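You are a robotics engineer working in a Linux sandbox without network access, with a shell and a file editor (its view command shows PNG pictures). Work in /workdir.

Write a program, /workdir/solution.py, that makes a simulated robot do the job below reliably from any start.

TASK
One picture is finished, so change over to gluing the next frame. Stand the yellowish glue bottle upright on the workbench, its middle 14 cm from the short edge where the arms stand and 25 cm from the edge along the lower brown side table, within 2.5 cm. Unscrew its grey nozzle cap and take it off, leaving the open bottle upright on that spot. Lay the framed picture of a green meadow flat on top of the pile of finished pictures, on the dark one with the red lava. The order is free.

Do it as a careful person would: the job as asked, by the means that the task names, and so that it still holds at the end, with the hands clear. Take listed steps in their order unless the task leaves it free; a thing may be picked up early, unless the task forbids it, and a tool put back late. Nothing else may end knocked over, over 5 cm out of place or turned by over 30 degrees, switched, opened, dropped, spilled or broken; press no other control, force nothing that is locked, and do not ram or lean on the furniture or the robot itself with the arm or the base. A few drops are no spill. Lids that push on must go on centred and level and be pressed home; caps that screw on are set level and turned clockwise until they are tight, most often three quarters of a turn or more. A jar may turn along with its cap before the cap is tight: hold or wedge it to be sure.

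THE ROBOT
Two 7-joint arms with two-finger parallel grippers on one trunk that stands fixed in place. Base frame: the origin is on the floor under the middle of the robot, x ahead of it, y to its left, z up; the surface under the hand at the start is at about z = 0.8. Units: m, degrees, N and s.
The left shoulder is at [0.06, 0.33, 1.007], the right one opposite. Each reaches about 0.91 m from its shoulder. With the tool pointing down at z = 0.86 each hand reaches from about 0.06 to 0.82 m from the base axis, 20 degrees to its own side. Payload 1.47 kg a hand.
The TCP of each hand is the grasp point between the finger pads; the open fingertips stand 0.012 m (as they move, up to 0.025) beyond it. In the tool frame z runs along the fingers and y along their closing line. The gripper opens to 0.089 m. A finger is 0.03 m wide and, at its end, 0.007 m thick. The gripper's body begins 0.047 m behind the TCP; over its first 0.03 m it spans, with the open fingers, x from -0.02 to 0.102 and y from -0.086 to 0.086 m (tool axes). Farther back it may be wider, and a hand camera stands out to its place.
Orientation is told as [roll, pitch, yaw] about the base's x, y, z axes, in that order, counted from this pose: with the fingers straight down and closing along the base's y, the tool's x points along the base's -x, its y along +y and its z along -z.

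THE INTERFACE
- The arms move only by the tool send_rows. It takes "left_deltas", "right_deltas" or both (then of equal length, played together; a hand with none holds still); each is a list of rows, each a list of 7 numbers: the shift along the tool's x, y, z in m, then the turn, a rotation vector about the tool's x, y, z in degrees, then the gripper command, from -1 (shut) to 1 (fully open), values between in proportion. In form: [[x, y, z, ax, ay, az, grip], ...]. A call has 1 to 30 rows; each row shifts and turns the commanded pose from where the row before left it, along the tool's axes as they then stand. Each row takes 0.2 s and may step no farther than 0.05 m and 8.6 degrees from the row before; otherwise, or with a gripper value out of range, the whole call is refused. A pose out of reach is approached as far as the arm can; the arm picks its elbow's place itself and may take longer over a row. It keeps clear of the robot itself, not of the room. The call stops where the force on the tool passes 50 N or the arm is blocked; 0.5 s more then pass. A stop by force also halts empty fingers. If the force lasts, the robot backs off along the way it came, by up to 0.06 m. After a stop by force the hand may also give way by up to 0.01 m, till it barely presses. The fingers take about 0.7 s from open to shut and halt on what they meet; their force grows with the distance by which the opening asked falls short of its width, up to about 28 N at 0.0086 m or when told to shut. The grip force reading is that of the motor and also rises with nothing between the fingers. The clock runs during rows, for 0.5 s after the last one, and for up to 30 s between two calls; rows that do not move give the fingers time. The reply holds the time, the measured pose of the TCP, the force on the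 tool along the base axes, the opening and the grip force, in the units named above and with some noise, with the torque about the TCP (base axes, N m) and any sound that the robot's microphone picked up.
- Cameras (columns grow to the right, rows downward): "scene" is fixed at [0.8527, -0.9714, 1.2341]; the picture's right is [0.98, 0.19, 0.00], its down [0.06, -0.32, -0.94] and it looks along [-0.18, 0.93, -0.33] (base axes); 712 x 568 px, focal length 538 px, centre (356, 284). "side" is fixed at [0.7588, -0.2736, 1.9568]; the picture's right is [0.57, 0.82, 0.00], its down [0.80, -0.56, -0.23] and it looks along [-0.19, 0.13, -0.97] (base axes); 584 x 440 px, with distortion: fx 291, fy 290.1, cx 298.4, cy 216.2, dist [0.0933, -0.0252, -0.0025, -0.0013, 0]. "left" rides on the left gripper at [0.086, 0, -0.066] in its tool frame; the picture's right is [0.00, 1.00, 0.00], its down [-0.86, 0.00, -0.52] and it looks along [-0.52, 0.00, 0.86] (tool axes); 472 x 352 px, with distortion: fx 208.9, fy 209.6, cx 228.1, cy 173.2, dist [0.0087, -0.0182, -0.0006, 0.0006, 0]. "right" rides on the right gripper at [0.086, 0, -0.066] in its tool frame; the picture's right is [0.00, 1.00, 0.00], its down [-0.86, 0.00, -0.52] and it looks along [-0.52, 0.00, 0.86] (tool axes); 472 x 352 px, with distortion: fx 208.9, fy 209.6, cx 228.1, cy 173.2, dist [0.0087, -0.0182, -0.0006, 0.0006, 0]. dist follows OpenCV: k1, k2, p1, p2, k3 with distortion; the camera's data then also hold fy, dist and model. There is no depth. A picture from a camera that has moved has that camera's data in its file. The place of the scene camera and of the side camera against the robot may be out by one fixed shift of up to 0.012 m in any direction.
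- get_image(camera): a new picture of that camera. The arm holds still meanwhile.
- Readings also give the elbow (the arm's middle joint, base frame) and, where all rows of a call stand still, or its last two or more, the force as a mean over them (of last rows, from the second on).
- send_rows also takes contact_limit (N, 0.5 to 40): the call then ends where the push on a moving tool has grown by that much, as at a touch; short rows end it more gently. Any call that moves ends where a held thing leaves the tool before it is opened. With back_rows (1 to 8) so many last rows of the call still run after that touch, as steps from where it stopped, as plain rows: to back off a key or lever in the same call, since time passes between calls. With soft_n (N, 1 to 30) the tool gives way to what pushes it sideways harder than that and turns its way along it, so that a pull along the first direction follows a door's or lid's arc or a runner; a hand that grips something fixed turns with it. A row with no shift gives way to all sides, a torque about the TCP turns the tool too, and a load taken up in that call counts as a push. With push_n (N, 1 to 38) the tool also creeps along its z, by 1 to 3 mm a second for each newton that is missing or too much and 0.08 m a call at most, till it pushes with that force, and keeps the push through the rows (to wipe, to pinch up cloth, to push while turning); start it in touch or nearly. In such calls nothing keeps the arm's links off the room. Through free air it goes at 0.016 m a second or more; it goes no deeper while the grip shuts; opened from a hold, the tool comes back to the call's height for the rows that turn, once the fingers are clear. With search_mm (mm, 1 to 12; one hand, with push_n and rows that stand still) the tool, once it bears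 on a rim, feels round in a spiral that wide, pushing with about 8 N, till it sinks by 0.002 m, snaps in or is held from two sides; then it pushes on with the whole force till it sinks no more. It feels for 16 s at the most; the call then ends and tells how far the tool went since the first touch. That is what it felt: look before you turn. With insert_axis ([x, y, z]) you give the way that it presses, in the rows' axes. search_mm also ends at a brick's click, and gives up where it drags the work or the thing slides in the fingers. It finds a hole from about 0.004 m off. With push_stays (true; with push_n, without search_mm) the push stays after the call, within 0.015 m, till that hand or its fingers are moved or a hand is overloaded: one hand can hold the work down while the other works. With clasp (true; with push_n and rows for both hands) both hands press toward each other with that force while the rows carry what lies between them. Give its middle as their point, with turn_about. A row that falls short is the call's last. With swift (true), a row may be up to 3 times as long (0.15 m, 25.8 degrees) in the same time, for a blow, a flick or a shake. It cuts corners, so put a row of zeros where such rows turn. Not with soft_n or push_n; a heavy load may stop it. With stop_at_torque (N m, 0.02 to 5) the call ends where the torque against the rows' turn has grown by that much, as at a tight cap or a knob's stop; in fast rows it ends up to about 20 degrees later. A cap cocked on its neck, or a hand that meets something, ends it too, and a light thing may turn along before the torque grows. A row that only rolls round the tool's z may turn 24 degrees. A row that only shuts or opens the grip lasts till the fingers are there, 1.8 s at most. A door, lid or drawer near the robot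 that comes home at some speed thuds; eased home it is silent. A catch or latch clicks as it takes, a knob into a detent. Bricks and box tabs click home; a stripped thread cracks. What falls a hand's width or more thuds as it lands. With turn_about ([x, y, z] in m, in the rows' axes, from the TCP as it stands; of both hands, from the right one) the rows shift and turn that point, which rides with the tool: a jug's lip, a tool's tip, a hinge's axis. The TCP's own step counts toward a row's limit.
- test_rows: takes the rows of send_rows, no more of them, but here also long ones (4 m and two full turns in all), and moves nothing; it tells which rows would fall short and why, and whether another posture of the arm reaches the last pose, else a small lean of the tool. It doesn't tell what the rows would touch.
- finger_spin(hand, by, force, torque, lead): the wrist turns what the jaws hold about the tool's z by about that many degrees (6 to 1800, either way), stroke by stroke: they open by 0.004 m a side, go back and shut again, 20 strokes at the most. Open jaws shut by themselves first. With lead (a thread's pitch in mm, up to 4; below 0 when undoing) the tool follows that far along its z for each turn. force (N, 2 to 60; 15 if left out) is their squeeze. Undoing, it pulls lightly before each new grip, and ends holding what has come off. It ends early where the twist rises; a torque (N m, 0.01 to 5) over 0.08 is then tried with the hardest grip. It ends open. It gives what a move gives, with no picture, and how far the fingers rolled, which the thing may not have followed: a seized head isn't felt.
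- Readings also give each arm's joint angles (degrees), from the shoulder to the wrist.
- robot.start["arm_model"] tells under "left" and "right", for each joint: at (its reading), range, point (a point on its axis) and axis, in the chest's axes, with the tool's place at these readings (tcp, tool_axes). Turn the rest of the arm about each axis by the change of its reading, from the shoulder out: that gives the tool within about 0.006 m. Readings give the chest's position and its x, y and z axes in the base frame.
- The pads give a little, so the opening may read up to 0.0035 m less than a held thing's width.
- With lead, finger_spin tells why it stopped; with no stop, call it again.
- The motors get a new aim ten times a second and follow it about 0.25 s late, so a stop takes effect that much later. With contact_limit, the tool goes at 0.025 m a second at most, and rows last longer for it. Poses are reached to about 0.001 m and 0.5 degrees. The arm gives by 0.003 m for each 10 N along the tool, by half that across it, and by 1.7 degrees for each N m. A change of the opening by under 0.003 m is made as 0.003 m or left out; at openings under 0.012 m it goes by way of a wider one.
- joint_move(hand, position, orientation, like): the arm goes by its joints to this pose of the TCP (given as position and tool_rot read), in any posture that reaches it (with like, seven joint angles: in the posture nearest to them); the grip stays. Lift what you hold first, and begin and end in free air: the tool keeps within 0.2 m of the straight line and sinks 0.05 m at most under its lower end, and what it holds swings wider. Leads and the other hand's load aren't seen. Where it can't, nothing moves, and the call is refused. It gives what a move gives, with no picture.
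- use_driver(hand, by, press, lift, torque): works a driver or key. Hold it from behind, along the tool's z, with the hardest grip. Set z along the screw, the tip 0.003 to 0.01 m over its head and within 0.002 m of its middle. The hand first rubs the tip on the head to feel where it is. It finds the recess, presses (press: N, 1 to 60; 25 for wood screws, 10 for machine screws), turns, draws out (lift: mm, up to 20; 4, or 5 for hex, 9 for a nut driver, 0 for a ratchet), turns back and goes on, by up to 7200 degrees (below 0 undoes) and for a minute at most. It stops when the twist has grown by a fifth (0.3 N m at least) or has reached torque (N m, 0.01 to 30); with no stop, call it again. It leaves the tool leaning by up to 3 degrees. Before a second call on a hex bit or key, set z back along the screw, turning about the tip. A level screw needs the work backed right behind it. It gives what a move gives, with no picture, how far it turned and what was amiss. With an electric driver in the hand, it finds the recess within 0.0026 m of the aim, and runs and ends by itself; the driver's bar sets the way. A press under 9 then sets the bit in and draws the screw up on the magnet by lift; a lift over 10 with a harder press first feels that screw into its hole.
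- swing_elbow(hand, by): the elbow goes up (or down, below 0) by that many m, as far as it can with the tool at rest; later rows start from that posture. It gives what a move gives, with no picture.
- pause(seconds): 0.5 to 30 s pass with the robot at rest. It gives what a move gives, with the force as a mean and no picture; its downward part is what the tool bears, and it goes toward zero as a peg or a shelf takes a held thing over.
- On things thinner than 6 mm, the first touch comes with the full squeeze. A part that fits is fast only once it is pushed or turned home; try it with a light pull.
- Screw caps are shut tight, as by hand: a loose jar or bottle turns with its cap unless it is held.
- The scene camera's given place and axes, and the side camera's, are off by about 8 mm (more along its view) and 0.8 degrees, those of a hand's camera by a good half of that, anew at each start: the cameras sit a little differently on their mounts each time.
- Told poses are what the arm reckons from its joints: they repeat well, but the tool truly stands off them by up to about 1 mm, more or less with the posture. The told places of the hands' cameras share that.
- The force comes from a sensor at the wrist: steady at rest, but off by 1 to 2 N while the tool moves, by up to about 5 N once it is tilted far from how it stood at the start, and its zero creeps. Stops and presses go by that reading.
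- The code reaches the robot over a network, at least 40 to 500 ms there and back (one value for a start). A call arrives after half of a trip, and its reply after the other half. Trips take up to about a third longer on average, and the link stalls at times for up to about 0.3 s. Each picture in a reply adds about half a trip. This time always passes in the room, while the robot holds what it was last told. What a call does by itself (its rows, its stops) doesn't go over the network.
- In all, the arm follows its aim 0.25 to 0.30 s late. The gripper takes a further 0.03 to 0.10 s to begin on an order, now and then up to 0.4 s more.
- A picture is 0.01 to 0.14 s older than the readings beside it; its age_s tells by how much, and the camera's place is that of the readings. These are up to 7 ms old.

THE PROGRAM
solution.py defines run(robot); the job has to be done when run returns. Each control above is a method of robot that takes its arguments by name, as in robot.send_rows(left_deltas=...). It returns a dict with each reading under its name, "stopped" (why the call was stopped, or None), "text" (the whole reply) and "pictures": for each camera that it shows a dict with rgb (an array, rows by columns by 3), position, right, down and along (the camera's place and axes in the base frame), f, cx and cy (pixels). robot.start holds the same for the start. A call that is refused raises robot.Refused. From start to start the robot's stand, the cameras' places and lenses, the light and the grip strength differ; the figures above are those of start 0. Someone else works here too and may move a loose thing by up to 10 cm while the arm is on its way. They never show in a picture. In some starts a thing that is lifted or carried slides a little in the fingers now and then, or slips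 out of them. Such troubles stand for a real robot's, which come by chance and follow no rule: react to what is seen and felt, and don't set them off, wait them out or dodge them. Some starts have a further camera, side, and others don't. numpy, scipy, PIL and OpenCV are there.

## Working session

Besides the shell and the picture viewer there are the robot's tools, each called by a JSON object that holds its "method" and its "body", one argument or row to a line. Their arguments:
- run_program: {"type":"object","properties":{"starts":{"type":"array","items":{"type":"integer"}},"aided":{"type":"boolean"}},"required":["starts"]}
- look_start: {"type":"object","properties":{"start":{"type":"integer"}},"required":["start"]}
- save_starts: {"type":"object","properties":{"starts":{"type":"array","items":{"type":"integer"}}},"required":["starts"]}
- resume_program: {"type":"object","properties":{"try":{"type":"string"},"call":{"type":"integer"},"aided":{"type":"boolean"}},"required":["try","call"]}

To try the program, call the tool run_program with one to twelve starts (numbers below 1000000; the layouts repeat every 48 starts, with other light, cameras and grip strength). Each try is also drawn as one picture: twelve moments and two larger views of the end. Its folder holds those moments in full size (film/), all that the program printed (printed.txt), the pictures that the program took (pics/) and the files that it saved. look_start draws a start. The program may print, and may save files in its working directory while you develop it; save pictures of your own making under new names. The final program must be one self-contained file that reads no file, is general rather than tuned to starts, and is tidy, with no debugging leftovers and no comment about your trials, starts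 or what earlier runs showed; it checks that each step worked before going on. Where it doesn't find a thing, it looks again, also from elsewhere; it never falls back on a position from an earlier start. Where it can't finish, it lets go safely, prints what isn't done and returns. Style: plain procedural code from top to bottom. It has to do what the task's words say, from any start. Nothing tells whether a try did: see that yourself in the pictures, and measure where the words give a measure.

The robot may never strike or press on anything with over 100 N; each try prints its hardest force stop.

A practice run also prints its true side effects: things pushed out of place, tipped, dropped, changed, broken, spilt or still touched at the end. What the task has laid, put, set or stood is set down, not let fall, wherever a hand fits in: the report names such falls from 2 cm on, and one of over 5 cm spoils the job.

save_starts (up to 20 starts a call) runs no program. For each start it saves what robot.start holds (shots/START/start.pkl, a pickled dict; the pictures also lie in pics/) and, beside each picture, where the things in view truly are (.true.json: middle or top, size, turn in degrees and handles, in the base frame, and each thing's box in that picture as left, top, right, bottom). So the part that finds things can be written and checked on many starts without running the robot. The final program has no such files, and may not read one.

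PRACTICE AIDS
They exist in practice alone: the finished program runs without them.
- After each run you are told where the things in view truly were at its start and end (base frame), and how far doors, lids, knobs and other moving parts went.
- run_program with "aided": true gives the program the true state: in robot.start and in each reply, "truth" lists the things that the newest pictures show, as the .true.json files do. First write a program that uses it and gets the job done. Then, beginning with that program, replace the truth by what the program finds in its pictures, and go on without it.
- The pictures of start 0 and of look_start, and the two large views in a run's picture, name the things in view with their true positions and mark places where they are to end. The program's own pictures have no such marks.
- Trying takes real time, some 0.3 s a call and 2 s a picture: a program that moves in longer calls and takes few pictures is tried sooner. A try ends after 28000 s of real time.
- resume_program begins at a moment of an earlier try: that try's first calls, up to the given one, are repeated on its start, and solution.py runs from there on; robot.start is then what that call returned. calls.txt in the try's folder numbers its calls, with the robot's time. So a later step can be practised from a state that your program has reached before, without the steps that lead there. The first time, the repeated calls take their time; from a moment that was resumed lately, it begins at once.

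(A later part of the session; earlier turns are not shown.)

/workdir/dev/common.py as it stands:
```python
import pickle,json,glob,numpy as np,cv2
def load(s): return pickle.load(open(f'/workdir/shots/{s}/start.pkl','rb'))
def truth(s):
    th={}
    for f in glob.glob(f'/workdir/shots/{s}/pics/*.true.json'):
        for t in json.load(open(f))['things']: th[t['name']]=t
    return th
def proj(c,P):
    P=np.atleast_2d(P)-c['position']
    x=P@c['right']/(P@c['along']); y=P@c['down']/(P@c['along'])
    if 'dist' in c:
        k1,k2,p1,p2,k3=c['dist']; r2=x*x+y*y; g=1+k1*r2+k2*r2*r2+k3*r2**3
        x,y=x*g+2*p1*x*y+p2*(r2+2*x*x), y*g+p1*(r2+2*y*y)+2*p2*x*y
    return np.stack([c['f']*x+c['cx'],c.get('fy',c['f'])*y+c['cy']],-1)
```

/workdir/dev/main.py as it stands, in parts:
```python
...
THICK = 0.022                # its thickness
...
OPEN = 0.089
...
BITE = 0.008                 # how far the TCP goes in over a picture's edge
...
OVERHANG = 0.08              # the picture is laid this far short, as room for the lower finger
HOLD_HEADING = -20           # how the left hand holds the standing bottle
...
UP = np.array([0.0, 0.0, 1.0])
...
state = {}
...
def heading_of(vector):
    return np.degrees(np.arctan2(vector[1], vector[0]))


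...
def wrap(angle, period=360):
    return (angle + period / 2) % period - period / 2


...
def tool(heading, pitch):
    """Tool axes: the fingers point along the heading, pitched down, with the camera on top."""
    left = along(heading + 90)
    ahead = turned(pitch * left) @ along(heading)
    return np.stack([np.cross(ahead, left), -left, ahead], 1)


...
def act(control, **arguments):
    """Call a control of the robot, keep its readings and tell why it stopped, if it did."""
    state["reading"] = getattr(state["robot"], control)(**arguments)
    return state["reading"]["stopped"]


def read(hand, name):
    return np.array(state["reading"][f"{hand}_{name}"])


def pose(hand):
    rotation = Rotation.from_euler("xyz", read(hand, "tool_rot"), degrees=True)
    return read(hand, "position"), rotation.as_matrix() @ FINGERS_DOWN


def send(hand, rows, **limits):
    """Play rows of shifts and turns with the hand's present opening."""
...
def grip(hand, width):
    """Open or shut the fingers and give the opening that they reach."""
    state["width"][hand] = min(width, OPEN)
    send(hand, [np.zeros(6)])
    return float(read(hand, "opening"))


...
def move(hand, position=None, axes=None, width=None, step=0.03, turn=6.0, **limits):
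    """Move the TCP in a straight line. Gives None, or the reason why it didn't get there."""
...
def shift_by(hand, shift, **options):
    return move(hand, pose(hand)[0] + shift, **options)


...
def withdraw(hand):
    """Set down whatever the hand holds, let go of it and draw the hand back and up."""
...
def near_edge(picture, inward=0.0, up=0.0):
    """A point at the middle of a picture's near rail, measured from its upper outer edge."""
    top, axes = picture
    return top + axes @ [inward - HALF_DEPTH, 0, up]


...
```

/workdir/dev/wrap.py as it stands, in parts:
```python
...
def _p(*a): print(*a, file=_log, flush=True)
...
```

```bash
cd /workdir; cat > dev/inject.py <<'E'

# ======== development: made-up troubles
import os as _os, glob as _gl
_PLAN = PLAN_HERE
_run2 = run
def _drop(hand, back=0.0):
    state["width"][hand] = OPEN
    if back: send(hand, [np.zeros(6), [0, 0, -back, 0, 0, 0]], swift=True)
    else: grip(hand, OPEN)
    act("pause", seconds=1.5)
    _p("!!! dropped")
def _once(name, f):
    old = globals()[name]
    def g(*a):
        globals()[name] = old
        return f(*a)
    globals()[name] = g
def run(robot):
    k = [s for s in _PLAN if np.allclose(_pk.load(open(f"/workdir/shots/{s}/start.pkl", "rb"))["left_position"], robot.start["left_position"], atol=0.002)][0]
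    kind, *p = _PLAN[k]
    print(k, _PLAN[k])
    if kind in ("bottle", "upright", "cap"): globals()["stack_meadow"] = lambda v: None
    if kind == "bottle":
        def f(hand, spot):
            shift_by(hand, 0.04 * UP)
            h0 = heading_of(pose(hand)[1][:, 1]) + 90
            a = pose(hand)[0]; b = spot + [p[0], p[1], 0.08]
            for t in (0.5, 1): move(hand, a + t * (b - a), tool(wrap(h0) + t * (p[2] - wrap(h0)), 100 if p[1] > -0.03 else 85))
            _drop(hand); shift_by(hand, 0.06 * UP); return False
        _once("carry", f)
    if kind == "upright":
        def f(spot):
            move("left", spot + 0.09 * UP, tool(HOLD_HEADING, 55), turn=4)
            move("left", spot + 0.09 * UP, tool(HOLD_HEADING, p[0]), turn=4)
            _drop("left"); return False
        _once("set_upright", f)
    if kind == "cap":
        def f(place):
            a = pose("right")[0]; shift_by("right", p[0] * (place - a) * [1, 1, 0]); _drop("right"); withdraw("right"); return False
        _once("put_cap_down", f)
    if kind == "picture":
        globals()["open_bottle"] = lambda v: None
        def f(volcano):
            a = pose("right")[0]; b = near_edge(volcano, BITE - OVERHANG, THICK / 2)
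            shift_by("right", p[0] * (b - a) * [1, 1, 0], step=0.015); state["width"]["right"] = 0.03
            send("right", [[0, 0, -0.04, 0, 0, 0]]); act("pause", seconds=1.5); _p("!!! dropped"); grip("right", 0)
        _once("lay_meadow", f)
    _run2(robot)
E
cat > dev/mk.sh <<'E'
#!/bin/bash
cd /workdir
if [ -z "$1" ]; then cat dev/main.py dev/wrap.py > solution.py; else (cat dev/main.py dev/wrap.py; sed "s|PLAN_HERE|$1|" dev/inject.py) > solution.py; fi
python3 -c "import ast;ast.parse(open('solution.py').read())"
E
chmod +x dev/mk.sh; cd dev; python3 -c "
from common import *
print({s:truth(s)['glue bottle']['centre'][0] for s in range(48) if 'glue bottle' in truth(s)})"; ./mk.sh '{0:("bottle",0.03,-0.06,-20),1:("bottle",0.05,0.135,20),2:("bottle",0,0,-110),3:("upright",40),4:("upright",25),5:("cap",0),6:("picture",0.05),7:("picture",0.4),8:("picture",0.7)}'
```

```text
{0: 0.475, 1: 0.375, 2: 0.425, 3: 0.475, 4: 0.375, 5: 0.425, 6: 0.475, 7: 0.375, 8: 0.425, 9: 0.475, 10: 0.375, 11: 0.425, 12: 0.475, 13: 0.375, 14: 0.425, 15: 0.475, 16: 0.375, 17: 0.425, 18: 0.475, 19: 0.375, 20: 0.425, 21: 0.375, 22: 0.425, 23: 0.375, 24: 0.425, 25: 0.375, 26: 0.425, 27: 0.425, 28: 0.425, 29: 0.425, 30: 0.425, 31: 0.425, 32: 0.425, 33: 0.425, 34: 0.425, 35: 0.425, 36: 0.425, 37: 0.425, 38: 0.425, 39: 0.425, 40: 0.425, 41: 0.425, 42: 0.425, 43: 0.425, 44: 0.425, 45: 0.425, 46: 0.425, 47: 0.425}
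```

{"method": "run_program", "body": {
  "starts": [0,1,2,3,4,5,6,7,8],
  "aided": true
}}

```text
start 0: the program ran to its end; ended at 245 s after 137 calls; force stops 0; side effects: none; picture: runs/021_start0/film.png
truly, at the start (base frame, m): glue bottle middle [0.475, 0.146, 0.834], turned -26.0 degrees; workbench front top [0.49, -0.03, 0.8], turned -90.0 degrees; framed meadow picture middle [0.78, 0.19, 0.877], turned -90.0 degrees; framed volcano picture middle [0.928, -0.202, 0.877], turned -86.0 degrees; nozzle cap middle [0.515, 0.229, 0.834], turned -26.0 degrees; empty picture frame middle [0.438, 0.144, 0.811], turned -92.0 degrees; staple gun middle [0.476, -0.366, 0.811], turned -73.0 degrees; staple gun lever middle [0.432, -0.368, 0.811], turned to -0.0 degrees (shut 0.0, open 26.0)
truly, at the end (base frame, m): glue bottle middle [0.446, -0.169, 0.866], turned 167.0 degrees; workbench front top [0.49, -0.03, 0.8], turned -90.0 degrees; framed meadow picture middle [0.78, 0.19, 0.877], turned -90.0 degrees; framed volcano picture middle [0.928, -0.202, 0.877], turned -86.0 degrees; packing tape roll middle [0.461, -0.538, 0.799], turned -90.0 degrees; staple gun lever middle [0.432, -0.368, 0.811], turned to -0.0 degrees (shut 0.0, open 26.0); magazine catch middle [0.506, -0.429, 0.811], turned to -0.0 degrees (shut 0.0, open 28.0); staple magazine middle [0.512, -0.386, 0.811], slid to 0.0003 (shut 0.0, open 0.09); staple gun middle [0.476, -0.366, 0.811], turned -73.0 degrees; board offcut middle [0.469, -0.493, 0.776], turned -90.0 degrees; moulding chip middle [0.508, -0.525, 0.777], turned -90.0 degrees; board offcut middle [0.543, -0.383, 0.801], turned -90.0 degrees
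truly, parts that move: staple gun lever turns from 0 (shut) to 26 (open) degrees: -0 at the start, -0 to -0 on the way, -0 at the end; staple magazine slides from 0 (shut) to 90 (open) mm: 0.3 at the start, 0.3 to 0.3 on the way, 0.3 at the end; magazine catch turns from 0 (shut) to 28 (open) degrees: -0 at the start, -0 to -0 on the way, -0 at the end
0 ('bottle', 0.03, -0.06, -20)
Done: the meadow picture lies on the pile and the open bottle stands on its spot.

start 1: the program ran to its end; ended at 255 s after 128 calls; force stops 0; side effects: none; picture: runs/021_start1/film.png
truly, at the start (base frame, m): glue bottle middle [0.375, 0.146, 0.834], turned -26.0 degrees; workbench front top [0.39, -0.03, 0.8], turned -90.0 degrees; framed meadow picture middle [0.68, 0.19, 0.877], turned -90.0 degrees; framed volcano picture middle [0.828, -0.202, 0.877], turned -86.0 degrees; nozzle cap middle [0.415, 0.229, 0.834], turned -26.0 degrees; empty picture frame middle [0.338, 0.144, 0.811], turned -92.0 degrees; staple gun middle [0.376, -0.366, 0.811], turned -73.0 degrees; staple gun lever middle [0.332, -0.368, 0.811], turned to -0.0 degrees (shut 0.0, open 26.0); pine test block middle [0.68, 0.19, 0.817], turned -90.0 degrees; staple magazine middle [0.412, -0.386, 0.811], slid to 0.0003 (shut 0.0, open 0.09); board offcut middle [0.443, -0.383, 0.801], turned -90.0 degrees; magazine catch middle [0.406, -0.429, 0.811], turned to -0.0 degrees (shut 0.0, open 28.0)
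truly, at the end (base frame, m): glue bottle middle [0.349, -0.168, 0.866], turned -118.0 degrees; workbench front top [0.39, -0.03, 0.8], turned -90.0 degrees; framed meadow picture middle [0.68, 0.19, 0.877], turned -90.0 degrees; framed volcano picture middle [0.828, -0.202, 0.877], turned -86.0 degrees; magazine catch middle [0.406, -0.429, 0.811], turned to -0.0 degrees (shut 0.0, open 28.0); packing tape roll middle [0.361, -0.538, 0.799], turned -90.0 degrees; staple magazine middle [0.412, -0.386, 0.811], slid to 0.0003 (shut 0.0, open 0.09); staple gun lever middle [0.332, -0.368, 0.811], turned to -0.0 degrees (shut 0.0, open 26.0); staple gun middle [0.376, -0.366, 0.811], turned -73.0 degrees; board offcut middle [0.443, -0.383, 0.801], turned -90.0 degrees; board offcut middle [0.369, -0.493, 0.776], turned -90.0 degrees; moulding chip middle [0.408, -0.525, 0.777], turned -90.0 degrees; staple box middle [0.513, -0.518, 0.789], turned 179.0 degrees
truly, parts that move: staple gun lever turns from 0 (shut) to 26 (open) degrees: -0 at the start, -0 to -0 on the way, -0 at the end; staple magazine slides from 0 (shut) to 90 (open) mm: 0.3 at the start, 0.3 to 0.3 on the way, 0.3 at the end; magazine catch turns from 0 (shut) to 28 (open) degrees: -0 at the start, -0 to -0 on the way, -0 at the end
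1 ('bottle', 0.05, 0.135, 20)
Done: the meadow picture lies on the pile and the open bottle stands on its spot.

start 2: the program ran to its end; ended at 208 s after 107 calls; force stops 0; side effects: none; picture: runs/021_start2/film.png
truly, at the start (base frame, m): glue bottle middle [0.425, 0.146, 0.834], turned -26.0 degrees; workbench front top [0.44, -0.03, 0.8], turned -90.0 degrees; framed meadow picture middle [0.73, 0.19, 0.877], turned -90.0 degrees; framed volcano picture middle [0.878, -0.202, 0.877], turned -86.0 degrees; nozzle cap middle [0.465, 0.229, 0.834], turned -26.0 degrees; empty picture frame middle [0.388, 0.144, 0.811], turned -92.0 degrees; staple gun middle [0.426, -0.366, 0.811], turned -73.0 degrees; staple gun lever middle [0.382, -0.368, 0.811], turned to -0.0 degrees (shut 0.0, open 26.0); staple magazine middle [0.462, -0.386, 0.811], slid to 0.0003 (shut 0.0, open 0.09); board offcut middle [0.493, -0.383, 0.801], turned -90.0 degrees; magazine catch middle [0.456, -0.429, 0.811], turned to -0.0 degrees (shut 0.0, open 28.0)
truly, at the end (base frame, m): glue bottle middle [0.397, -0.169, 0.866], turned -119.0 degrees; workbench front top [0.44, -0.03, 0.8], turned -90.0 degrees; framed meadow picture middle [0.73, 0.19, 0.877], turned -90.0 degrees; framed volcano picture middle [0.878, -0.202, 0.877], turned -86.0 degrees; magazine catch middle [0.456, -0.429, 0.811], turned to -0.0 degrees (shut 0.0, open 28.0); packing tape roll middle [0.411, -0.538, 0.799], turned -90.0 degrees; staple gun lever middle [0.382, -0.368, 0.811], turned to -0.0 degrees (shut 0.0, open 26.0); staple magazine middle [0.462, -0.386, 0.811], slid to 0.0003 (shut 0.0, open 0.09); staple gun middle [0.426, -0.366, 0.811], turned -73.0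 degrees; board offcut middle [0.419, -0.493, 0.776], turned -90.0 degrees; moulding chip middle [0.458, -0.525, 0.777], turned -90.0 degrees
truly, parts that move: staple gun lever turns from 0 (shut) to 26 (open) degrees: -0 at the start, -0 to -0 on the way, -0 at the end; staple magazine slides from 0 (shut) to 90 (open) mm: 0.3 at the start, 0.3 to 0.3 on the way, 0.3 at the end; magazine catch turns from 0 (shut) to 28 (open) degrees: -0 at the start, -0 to -0 on the way, -0 at the end
2 ('bottle', 0, 0, -110)
Done: the meadow picture lies on the pile and the open bottle stands on its spot.

start 3: the program ran to its end; ended at 323 s after 149 calls; force stops 0; side effects: none; picture: runs/021_start3/film.png
truly, at the start (base frame, m): glue bottle middle [0.475, 0.146, 0.834], turned -26.0 degrees; workbench front top [0.49, -0.03, 0.8], turned -90.0 degrees; framed meadow picture middle [0.78, 0.19, 0.877], turned -90.0 degrees; framed volcano picture middle [0.928, -0.202, 0.877], turned -86.0 degrees; empty picture frame middle [0.438, 0.144, 0.811], turned -92.0 degrees; nozzle cap middle [0.515, 0.229, 0.834], turned -26.0 degrees; staple gun middle [0.476, -0.366, 0.811], turned -73.0 degrees; staple gun lever middle [0.432, -0.368, 0.811], turned to -0.0 degrees (shut 0.0, open 26.0); staple magazine middle [0.512, -0.386, 0.811], slid to 0.0003 (shut 0.0, open 0.09)
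truly, at the end (base frame, m): glue bottle middle [0.447, -0.17, 0.866], turned 151.0 degrees; workbench front top [0.49, -0.03, 0.8], turned -90.0 degrees; framed meadow picture middle [0.78, 0.19, 0.877], turned -90.0 degrees; framed volcano picture middle [0.928, -0.202, 0.877], turned -86.0 degrees; packing tape roll middle [0.461, -0.538, 0.799], turned -90.0 degrees; staple gun lever middle [0.432, -0.368, 0.811], turned to -0.0 degrees (shut 0.0, open 26.0); magazine catch middle [0.506, -0.429, 0.811], turned to -0.0 degrees (shut 0.0, open 28.0); staple magazine middle [0.512, -0.386, 0.811], slid to 0.0003 (shut 0.0, open 0.09); staple gun middle [0.476, -0.366, 0.811], turned -73.0 degrees; board offcut middle [0.469, -0.493, 0.776], turned -90.0 degrees; moulding chip middle [0.508, -0.525, 0.777], turned -90.0 degrees; board offcut middle [0.543, -0.383, 0.801], turned -90.0 degrees
truly, parts that move: staple gun lever turns from 0 (shut) to 26 (open) degrees: -0 at the start, -0 to -0 on the way, -0 at the end; staple magazine slides from 0 (shut) to 90 (open) mm: 0.3 at the start, 0.3 to 0.3 on the way, 0.3 at the end; magazine catch turns from 0 (shut) to 28 (open) degrees: -0 at the start, -0 to -0 on the way, -0 at the end
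3 ('upright', 40)
Done: the meadow picture lies on the pile and the open bottle stands on its spot.

start 4: the program ran to its end; ended at 217 s after 111 calls; force stops 0; side effects: none; picture: runs/021_start4/film.png
truly, at the start (base frame, m): glue bottle middle [0.375, 0.146, 0.834], turned -26.0 degrees; workbench front top [0.39, -0.03, 0.8], turned -90.0 degrees; framed meadow picture middle [0.68, 0.19, 0.877], turned -90.0 degrees; framed volcano picture middle [0.828, -0.202, 0.877], turned -86.0 degrees; nozzle cap middle [0.415, 0.229, 0.834], turned -26.0 degrees; empty picture frame middle [0.338, 0.144, 0.811], turned -92.0 degrees; staple gun middle [0.376, -0.366, 0.811], turned -73.0 degrees; staple gun lever middle [0.332, -0.368, 0.811], turned to -0.0 degrees (shut 0.0, open 26.0); pine test block middle [0.68, 0.19, 0.817], turned -90.0 degrees; staple magazine middle [0.412, -0.386, 0.811], slid to 0.0003 (shut 0.0, open 0.09); board offcut middle [0.443, -0.383, 0.801], turned -90.0 degrees; magazine catch middle [0.406, -0.429, 0.811], turned to -0.0 degrees (shut 0.0, open 28.0)
truly, at the end (base frame, m): glue bottle middle [0.347, -0.167, 0.866], turned 168.0 degrees; workbench front top [0.39, -0.03, 0.8], turned -90.0 degrees; framed meadow picture middle [0.68, 0.19, 0.877], turned -90.0 degrees; framed volcano picture middle [0.828, -0.202, 0.877], turned -86.0 degrees; magazine catch middle [0.406, -0.429, 0.811], turned to -0.0 degrees (shut 0.0, open 28.0); packing tape roll middle [0.361, -0.538, 0.799], turned -90.0 degrees; staple magazine middle [0.412, -0.386, 0.811], slid to 0.0003 (shut 0.0, open 0.09); staple gun lever middle [0.332, -0.368, 0.811], turned to -0.0 degrees (shut 0.0, open 26.0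); staple gun middle [0.376, -0.366, 0.811], turned -73.0 degrees; board offcut middle [0.443, -0.383, 0.801], turned -90.0 degrees; board offcut middle [0.369, -0.493, 0.776], turned -90.0 degrees; moulding chip middle [0.408, -0.525, 0.777], turned -90.0 degrees; staple box middle [0.513, -0.518, 0.789], turned 179.0 degrees
truly, parts that move: staple gun lever turns from 0 (shut) to 26 (open) degrees: -0 at the start, -0 to -0 on the way, -0 at the end; staple magazine slides from 0 (shut) to 90 (open) mm: 0.3 at the start, 0.3 to 0.3 on the way, 0.3 at the end; magazine catch turns from 0 (shut) to 28 (open) degrees: -0 at the start, -0 to -0 on the way, -0 at the end
4 ('upright', 25)
Done: the meadow picture lies on the pile and the open bottle stands on its spot.

start 5: the program ran to its end; ended at 333 s after 161 calls; force stops 0; side effects: none; picture: runs/021_start5/film.png
truly, at the start (base frame, m): glue bottle middle [0.425, 0.146, 0.834], turned -26.0 degrees; workbench front top [0.44, -0.03, 0.8], turned -90.0 degrees; framed meadow picture middle [0.73, 0.19, 0.877], turned -90.0 degrees; framed volcano picture middle [0.878, -0.202, 0.877], turned -86.0 degrees; nozzle cap middle [0.465, 0.229, 0.834], turned -26.0 degrees; empty picture frame middle [0.388, 0.144, 0.811], turned -92.0 degrees; staple gun middle [0.426, -0.366, 0.811], turned -73.0 degrees; staple gun lever middle [0.382, -0.368, 0.811], turned to -0.0 degrees (shut 0.0, open 26.0); staple magazine middle [0.462, -0.386, 0.811], slid to 0.0003 (shut 0.0, open 0.09); board offcut middle [0.493, -0.383, 0.801], turned -90.0 degrees; magazine catch middle [0.456, -0.429, 0.811], turned to -0.0 degrees (shut 0.0, open 28.0); pine test block middle [0.73,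 0.19, 0.817], turned -90.0 degrees; board offcut middle [0.419, -0.493, 0.776], turned -90.0 degrees; framed night sky picture middle [0.827, -0.194, 0.855], turned -90.0 degrees; framed lagoon picture middle [0.818, -0.198, 0.833], turned -1.0 degrees
truly, at the end (base frame, m): glue bottle middle [0.398, -0.169, 0.866], turned 171.0 degrees; workbench front top [0.44, -0.03, 0.8], turned -90.0 degrees; framed meadow picture middle [0.73, 0.19, 0.877], turned -90.0 degrees; framed volcano picture middle [0.878, -0.202, 0.877], turned -86.0 degrees; magazine catch middle [0.456, -0.429, 0.811], turned to -0.0 degrees (shut 0.0, open 28.0); packing tape roll middle [0.411, -0.538, 0.799], turned -90.0 degrees; staple gun lever middle [0.382, -0.368, 0.811], turned to -0.0 degrees (shut 0.0, open 26.0); staple magazine middle [0.462, -0.386, 0.811], slid to 0.0003 (shut 0.0, open 0.09); nozzle cap middle [0.398, -0.169, 0.962], turned -59.0 degrees; staple gun middle [0.426, -0.366, 0.811], turned -73.0 degrees; board offcut middle [0.419, -0.493, 0.776], turned -90.0 degrees
truly, parts that move: staple gun lever turns from 0 (shut) to 26 (open) degrees: -0 at the start, -0 to -0 on the way, -0 at the end; staple magazine slides from 0 (shut) to 90 (open) mm: 0.3 at the start, 0.3 to 0.3 on the way, 0.3 at the end; magazine catch turns from 0 (shut) to 28 (open) degrees: -0 at the start, -0 to -0 on the way, -0 at the end
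5 ('cap', 0)
Not done: standing the bottle on its spot and opening it (the cap doesn't come loose)

start 6: the program ran to its end; ended at 90 s after 51 calls; force stops 0; side effects: picture meadow was dropped, not set down; framed meadow picture was let fall 6 cm into its place; picture: runs/021_start6/film.png
truly, at the start (base frame, m): glue bottle middle [0.475, 0.146, 0.834], turned -26.0 degrees; workbench front top [0.49, -0.03, 0.8], turned -90.0 degrees; framed meadow picture middle [0.78, 0.19, 0.877], turned -90.0 degrees; framed volcano picture middle [0.928, -0.202, 0.877], turned -86.0 degrees; empty picture frame middle [0.438, 0.144, 0.811], turned -92.0 degrees; nozzle cap middle [0.515, 0.229, 0.834], turned -26.0 degrees; staple gun middle [0.476, -0.366, 0.811], turned -73.0 degrees; staple gun lever middle [0.432, -0.368, 0.811], turned to -0.0 degrees (shut 0.0, open 26.0); staple magazine middle [0.512, -0.386, 0.811], slid to 0.0003 (shut 0.0, open 0.09)
truly, at the end (base frame, m): glue bottle middle [0.475, 0.146, 0.834], turned -26.0 degrees; workbench front top [0.49, -0.03, 0.8], turned -90.0 degrees; framed meadow picture middle [0.83, 0.14, 0.875], turned -95.0 degrees; framed volcano picture middle [0.928, -0.202, 0.877], turned -86.0 degrees; packing tape roll middle [0.461, -0.538, 0.799], turned -90.0 degrees; staple gun lever middle [0.432, -0.368, 0.811], turned to -0.0 degrees (shut 0.0, open 26.0); magazine catch middle [0.506, -0.429, 0.811], turned to -0.0 degrees (shut 0.0, open 28.0); staple magazine middle [0.512, -0.386, 0.811], slid to 0.0003 (shut 0.0, open 0.09); staple gun middle [0.476, -0.366, 0.811], turned -73.0 degrees; board offcut middle [0.469, -0.493, 0.776], turned -90.0 degrees; moulding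 chip middle [0.508, -0.525, 0.777], turned -90.0 degrees; board offcut middle [0.543, -0.383, 0.801], turned -90.0 degrees
truly, parts that move: staple gun lever turns from 0 (shut) to 26 (open) degrees: -0 at the start, -0 to -0 on the way, -0 at the end; staple magazine slides from 0 (shut) to 90 (open) mm: 0.3 at the start, 0.3 to 0.3 on the way, 0.3 at the end; magazine catch turns from 0 (shut) to 28 (open) degrees: -0 at the start, -0 to -0 on the way, -0 at the end
6 ('picture', 0.05)
Not done: laying the meadow picture on the pile (the green picture can't be found)

start 7: the program ran to its end; ended at 164 s after 81 calls; force stops 0; side effects: none; picture: runs/021_start7/film.png
truly, at the start (base frame, m): glue bottle middle [0.375, 0.146, 0.834], turned -26.0 degrees; workbench front top [0.39, -0.03, 0.8], turned -90.0 degrees; framed meadow picture middle [0.68, 0.19, 0.877], turned -90.0 degrees; framed volcano picture middle [0.828, -0.202, 0.877], turned -86.0 degrees; nozzle cap middle [0.415, 0.229, 0.834], turned -26.0 degrees; empty picture frame middle [0.338, 0.144, 0.811], turned -92.0 degrees; staple gun middle [0.376, -0.366, 0.811], turned -73.0 degrees; staple gun lever middle [0.332, -0.368, 0.811], turned to -0.0 degrees (shut 0.0, open 26.0)
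truly, at the end (base frame, m): glue bottle middle [0.375, 0.146, 0.834], turned -26.0 degrees; workbench front top [0.39, -0.03, 0.8], turned -90.0 degrees; framed meadow picture middle [0.83, -0.203, 0.899], turned -86.0 degrees; framed volcano picture middle [0.828, -0.202, 0.877], turned -86.0 degrees; magazine catch middle [0.406, -0.429, 0.811], turned to -0.0 degrees (shut 0.0, open 28.0); packing tape roll middle [0.361, -0.538, 0.799], turned -90.0 degrees; staple magazine middle [0.412, -0.386, 0.811], slid to 0.0003 (shut 0.0, open 0.09); staple gun lever middle [0.332, -0.368, 0.811], turned to -0.0 degrees (shut 0.0, open 26.0); staple gun middle [0.376, -0.366, 0.811], turned -73.0 degrees; board offcut middle [0.369, -0.493, 0.776], turned -90.0 degrees; staple box middle [0.513, -0.518, 0.789], turned 179.0 degrees
truly, parts that move: staple gun lever turns from 0 (shut) to 26 (open) degrees: -0 at the start, -0 to -0 on the way, -0 at the end; staple magazine slides from 0 (shut) to 90 (open) mm: 0.3 at the start, 0.3 to 0.3 on the way, 0.3 at the end; magazine catch turns from 0 (shut) to 28 (open) degrees: -0 at the start, -0 to -0 on the way, -0 at the end
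7 ('picture', 0.4)
Done: the meadow picture lies on the pile and the open bottle stands on its spot.

start 8: the program ran to its end; ended at 314 s after 163 calls; force stops 0; side effects: foam strip on the floor; foam strip was pushed out of place; foam strip was pushed out of place; foam strip was pushed out of place; picture: runs/021_start8/film.png
truly, at the start (base frame, m): glue bottle middle [0.425, 0.146, 0.834], turned -26.0 degrees; workbench front top [0.44, -0.03, 0.8], turned -90.0 degrees; framed meadow picture middle [0.73, 0.19, 0.877], turned -90.0 degrees; framed volcano picture middle [0.878, -0.202, 0.877], turned -86.0 degrees; nozzle cap middle [0.465, 0.229, 0.834], turned -26.0 degrees; empty picture frame middle [0.388, 0.144, 0.811], turned -92.0 degrees; staple gun middle [0.426, -0.366, 0.811], turned -73.0 degrees; staple gun lever middle [0.382, -0.368, 0.811], turned to -0.0 degrees (shut 0.0, open 26.0); staple magazine middle [0.462, -0.386, 0.811], slid to 0.0003 (shut 0.0, open 0.09); board offcut middle [0.493, -0.383, 0.801], turned -90.0 degrees; magazine catch middle [0.456, -0.429, 0.811], turned to -0.0 degrees (shut 0.0, open 28.0)
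truly, at the end (base frame, m): glue bottle middle [0.425, 0.146, 0.834], turned -26.0 degrees; workbench front top [0.44, -0.03, 0.8], turned -90.0 degrees; framed meadow picture middle [0.702, -0.115, 0.881], turned -70.0 degrees; framed volcano picture middle [0.878, -0.202, 0.877], turned -86.0 degrees; magazine catch middle [0.456, -0.429, 0.811], turned to -0.0 degrees (shut 0.0, open 28.0); packing tape roll middle [0.411, -0.538, 0.799], turned -90.0 degrees; staple gun lever middle [0.382, -0.368, 0.811], turned to -0.0 degrees (shut 0.0, open 26.0); staple magazine middle [0.462, -0.386, 0.811], slid to 0.0003 (shut 0.0, open 0.09); staple gun middle [0.426, -0.366, 0.811], turned -73.0 degrees; board offcut middle [0.419, -0.493, 0.776], turned -90.0 degrees; board offcut middle [0.493, -0.383, 0.801], turned -90.0 degrees; foam board strip middle [0.443, -0.25, 0.84], turned 23.0 degrees
truly, parts that move: staple gun lever turns from 0 (shut) to 26 (open) degrees: -0 at the start, -0 to -0 on the way, -0 at the end; staple magazine slides from 0 (shut) to 90 (open) mm: 0.3 at the start, 0.3 to 0.3 on the way, 0.3 at the end; magazine catch turns from 0 (shut) to 28 (open) degrees: -0 at the start, -0 to -0 on the way, -0 at the end
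8 ('picture', 0.7)
Not done: laying the meadow picture on the pile (the meadow picture doesn't come to lie on the volcano picture)
```

```bash
cd /workdir; sed -n '/!!! dropped/,$p' runs/021_start8/log.txt | grep -v "image\|look_from\|has_moved" | cut -c1-190 | sed -n '1,48p'
```

```text
!!! dropped
27 f send_ r t57 [0.6051, -0.092, 0.9361] [90.5, 0.2, -86.1] F [0.4, 0.2, -0.6] M [0.02, -0.03, -0.01] o 0.0236 27.9 q [44, 16, -10, 136, -146, 65, 77]  
        > framed meadow picture ([0.747, -0.092, 0.918], -90.0, 8)
28 withdraw send_ r t62 [0.6053, -0.092, 0.8921] [90.6, -0.8, -86.2] F [-0.4, 0.3, -0.8] M [-0.34, 0.02, -0.11] o 0.0217 28.4 q [44, 24, -9, 134, -146, 70, 80] STOP stopped in row 24 (right 
        > framed meadow picture ([0.747, -0.091, 0.896], -90.0, 2)
29 withdraw send_ r t64 [0.6056, -0.0922, 0.8928] [90.6, 0.3, -86.2] F [0.1, 0.3, -2.1] M [-0.04, -0.14, -0.05] o 0.0437 0.7 q [44, 24, -9, 134, -146, 70, 81]  
        > framed meadow picture ([0.745, -0.09, 0.893], -90.0, 5)
30 withdraw send_ r t65 [0.536, -0.0967, 0.8922] [90.6, 0.3, -86.2] F [0.7, 0.3, -2.0] M [-0.05, -0.1, -0.04] o 0.0437 0.7 q [47, 17, -6, 146, -141, 77, 81]  
        > framed meadow picture ([0.676, -0.086, 0.891], -86.0, 4)
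31 withdraw send_ r t67 [0.5347, -0.0961, 0.9919] [78.0, -0.2, -105.9] F [-0.6, 0.1, -2.4] M [-0.08, -0.06, 0.01] o 0.0437 1.1 q [48, 1, -2, 137, -103, 62, 48]  
        > framed meadow picture ([0.675, -0.087, 0.94], -85.0, 17)
        > framed meadow picture ([0.702, -0.115, 0.881], -70.0, 13)
    = find_picture ('green', None) 4.0s
    = find_picture ('green', (array([ 0.6994, -0.1142,  0.8815]), np.float64(-69.1), np.float64(12.7), array([0.5 , 0.59, 0.55], dtype=float32))) 3.4s
45 lift_meadow joint l t90 [0.5498, 0.4595, 1.2396] [-0.1, 53.8, 124.8] F [0.4, 0.0, -1.0] M [-0.09, -0.04, -0.04] o 0.0887 0.1 q [-10, 2, -29, 87, 55, 94, -91]  
46 lift_meadow joint r t94 [0.5305, -0.181, 1.0188] [78.1, -8.0, -66.5] F [0.2, 0.0, -0.3] M [-0.01, -0.06, 0.02] o 0.0887 0.1 q [71, -33, -57, 148, -174, 27, 49]  
48 lift_meadow send_ r t100 [0.532, -0.1815, 0.898] [77.7, -7.6, -66.3] F [-0.1, 0.0, -0.4] M [0.0, -0.08, 0.02] o 0.0499 0.0 q [85, -116, -110, 152, -175, 45, -43]  
49 withdraw send_ r t101 [0.5319, -0.1815, 0.8981] [77.7, -7.6, -66.3] F [0.1, -0.2, -0.4] M [0.0, -0.08, 0.04] o 0.0719 0.0 q [85, -116, -110, 152, -175, 45, -42]  
50 withdraw send_ r t103 [0.4682, -0.2066, 0.9131] [77.7, -7.6, -66.4] F [0.2, -0.2, -0.7] M [0.01, -0.1, 0.04] o 0.0719 0.1 q [71, -104, -112, 165, -176, 40, -36]  
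51 withdraw send_ r t104 [0.4679, -0.2068, 1.0123] [77.9, 0.1, -87.6] F [0.0, 0.1, -0.7] M [-0.03, -0.12, -0.02] o 0.0719 0.1 q [93, -102, -80, 173, -158, 87, -14]  
    = find_picture ('green', None) 3.9s
    = find_picture ('green', (array([ 0.6989, -0.1144,  0.8816]), np.float64(-68.9), np.float64(12.9), array([0.51, 0.6 , 0.53], dtype=float32))) 3.1s
65 lift_meadow joint l t128 [0.5504, 0.4597, 1.2402] [0.0, 54.0, 124.9] F [-0.1, 0.1, -0.7] M [-0.07, -0.06, 0.01] o 0.0887 0.2 q [-6, 2, -33, 87, 55, 95, -91]  
66 lift_meadow joint r t132 [0.5306, -0.1815, 1.0185] [78.4, -7.9, -66.4] F [0.2, 0.0, -0.4] M [0.0, -0.08, 0.02] o 0.0887 0.0 q [72, -34, -59, 148, -174, 27, 47]  
68 lift_meadow send_ r t138 [0.5308, -0.1825, 0.8969] [77.9, -7.6, -65.8] F [0.1, -0.3, -0.5] M [0.01, -0.09, 0.06] o 0.0499 0.0 q [84, -116, -111, 152, -175, 43, -43]  
69 withdraw send_ r t139 [0.5308, -0.1826, 0.8968] [77.9, -7.6, -65.8] F [0.2, -0.1, -0.5] M [0.01, -0.09, 0.04] o 0.0719 0.1 q [84, -116, -111, 152, -175, 43, -43]  
70 withdraw send_ r t141 [0.4674, -0.2083, 0.9119] [77.9, -7.6, -65.8] F [0.2, -0.1, -0.7] M [0.02, -0.11, 0.04] o 0.0719 0.2 q [70, -105, -114, 164, -175, 38, -38]  
71 withdraw send_ r t142 [0.4675, -0.2085, 1.0121] [77.7, -0.1, -87.4] F [-0.1, 0.0, -0.3] M [-0.01, -0.07, -0.01] o 0.0719 0.1 q [93, -105, -81, 173, -159, 87, -17]  
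    = find_picture ('green', None) 3.0s
    = find_picture ('green', (array([ 0.698 , -0.1137,  0.908 ]), np.float64(-67.8), np.float64(2.8), array([0.15, 0.4 , 0.23], dtype=float32))) 3.2s
85 lift_meadow joint l t167 [0.5501, 0.4605, 1.24] [-0.2, 53.8, 124.9] F [0.1, 0.3, -0.4] M [-0.06, -0.02, -0.03] o 0.0887 0.1 q [-9, 2, -30, 86, 55, 94, -91]  
86 lift_meadow joint r t170 [0.5301, -0.1852, 1.0832] [66.3, -2.4, -63.6] F [0.4, -0.3, -0.5] M [0.04, -0.06, 0.07] o 0.0887 0.2 q [62, -31, -53, 136, -133, 0, 14]  
88 lift_meadow send_ r t177 [0.5315, -0.185, 0.933] [66.3, -2.4, -63.7] F [0.2, -0.1, -0.3] M [0.0, -0.05, 0.03] o 0.0499 0.1 q [92, -47, -85, 146, -163, 24, 24]  
90 lift_meadow send_ r t180 [0.5768, -0.1644, 0.9113] [66.8, -2.1, -63.8] F [0.0, -0.1, -0.7] M [0.02, -0.11, 0.02] o 0.0499 0.1 q [108, -48, -96, 137, -166, 27, 25]  
91 lift_meadow send_ r t181 [0.5752, -0.1634, 0.923] [72.3, -2.6, -64.0] F [0.1, -0.2, -0.6] M [0.02, -0.1, 0.03] o 0.036 0.1 q [106, -53, -95, 140, -173, 32, 27]  
92 lift_meadow send_ r t183 [0.5767, -0.1646, 0.9365] [79.5, -2.6, -63.8] F [0.3, -0.2, -0.5] M [0.01, -0.08, 0.05] o 0.0 22.4 q [102, -83, -96, 142, -175, 37, -1]  
93 lift_meadow send_ r t184 [0.5769, -0.1661, 0.9393] [83.9, -2.3, -63.9] F [0.4, -0.1, 0.0] M [-0.02, -0.04, 0.06] o 0.0 22.7 q [97, -111, -100, 142, -175, 37, -29] STOP stopped in row 5 (r
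94 withdraw send_ r t185 [0.5771, -0.1664, 0.9388] [84.1, -2.2, -63.9] F [0.4, 0.0, -0.9] M [0.02, -0.12, 0.04] o 0.022 0.1 q [97, -111, -100, 142, -176, 37, -28]  heard: thud, thud, thud, t
        > foam board strip ([0.592, -0.213, 0.97], 3.0, 35)
95 withdraw send_ r t187 [0.5142, -0.1965, 0.9466] [84.1, -2.2, -63.9] F [0.1, 0.0, -0.9] M [0.04, -0.12, 0.01] o 0.022 0.1 q [82, -106, -104, 154, -175, 34, -27]  
        > foam board strip ([0.543, -0.256, 0.949], 22.0, 19)
96 withdraw send_ r t188 [0.5147, -0.1968, 1.0458] [78.0, 0.0, -84.1] F [0.1, 0.0, -0.9] M [-0.01, -0.15, 0.0] o 0.022 0.0 q [98, -93, -71, 162, -149, 77, -12]  
        > foam board strip ([0.535, -0.237, 0.997], 22.0, 44)
        > foam board strip ([0.489, -0.225, 0.847], 19.0, 16)
    = find_picture ('green', None) 3.0s
    = find_picture ('green', (array([ 0.6989, -0.1143,  0.8819]), np.float64(-69.0), np.float64(12.8), array([0.48, 0.57, 0.52], dtype=float32))) 3.2s
110 lift_meadow joint l t212 [0.55, 0.4604, 1.2401] [0.0, 53.9, 125.1] F [-0.2, 0.3, -0.2] M [-0.03, -0.03, 0.0] o 0.0887 0.0 q [-10, 2, -30, 87, 55, 94, -91]  
111 lift_meadow joint r t216 [0.5301, -0.1807, 1.0193] [78.0, -8.0, -66.3] F [0.2, 0.2, -0.7] M [0.0, -0.11, 0.0] o 0.0887 0.1 q [72, -34, -57, 148, -174, 27, 48]  
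```

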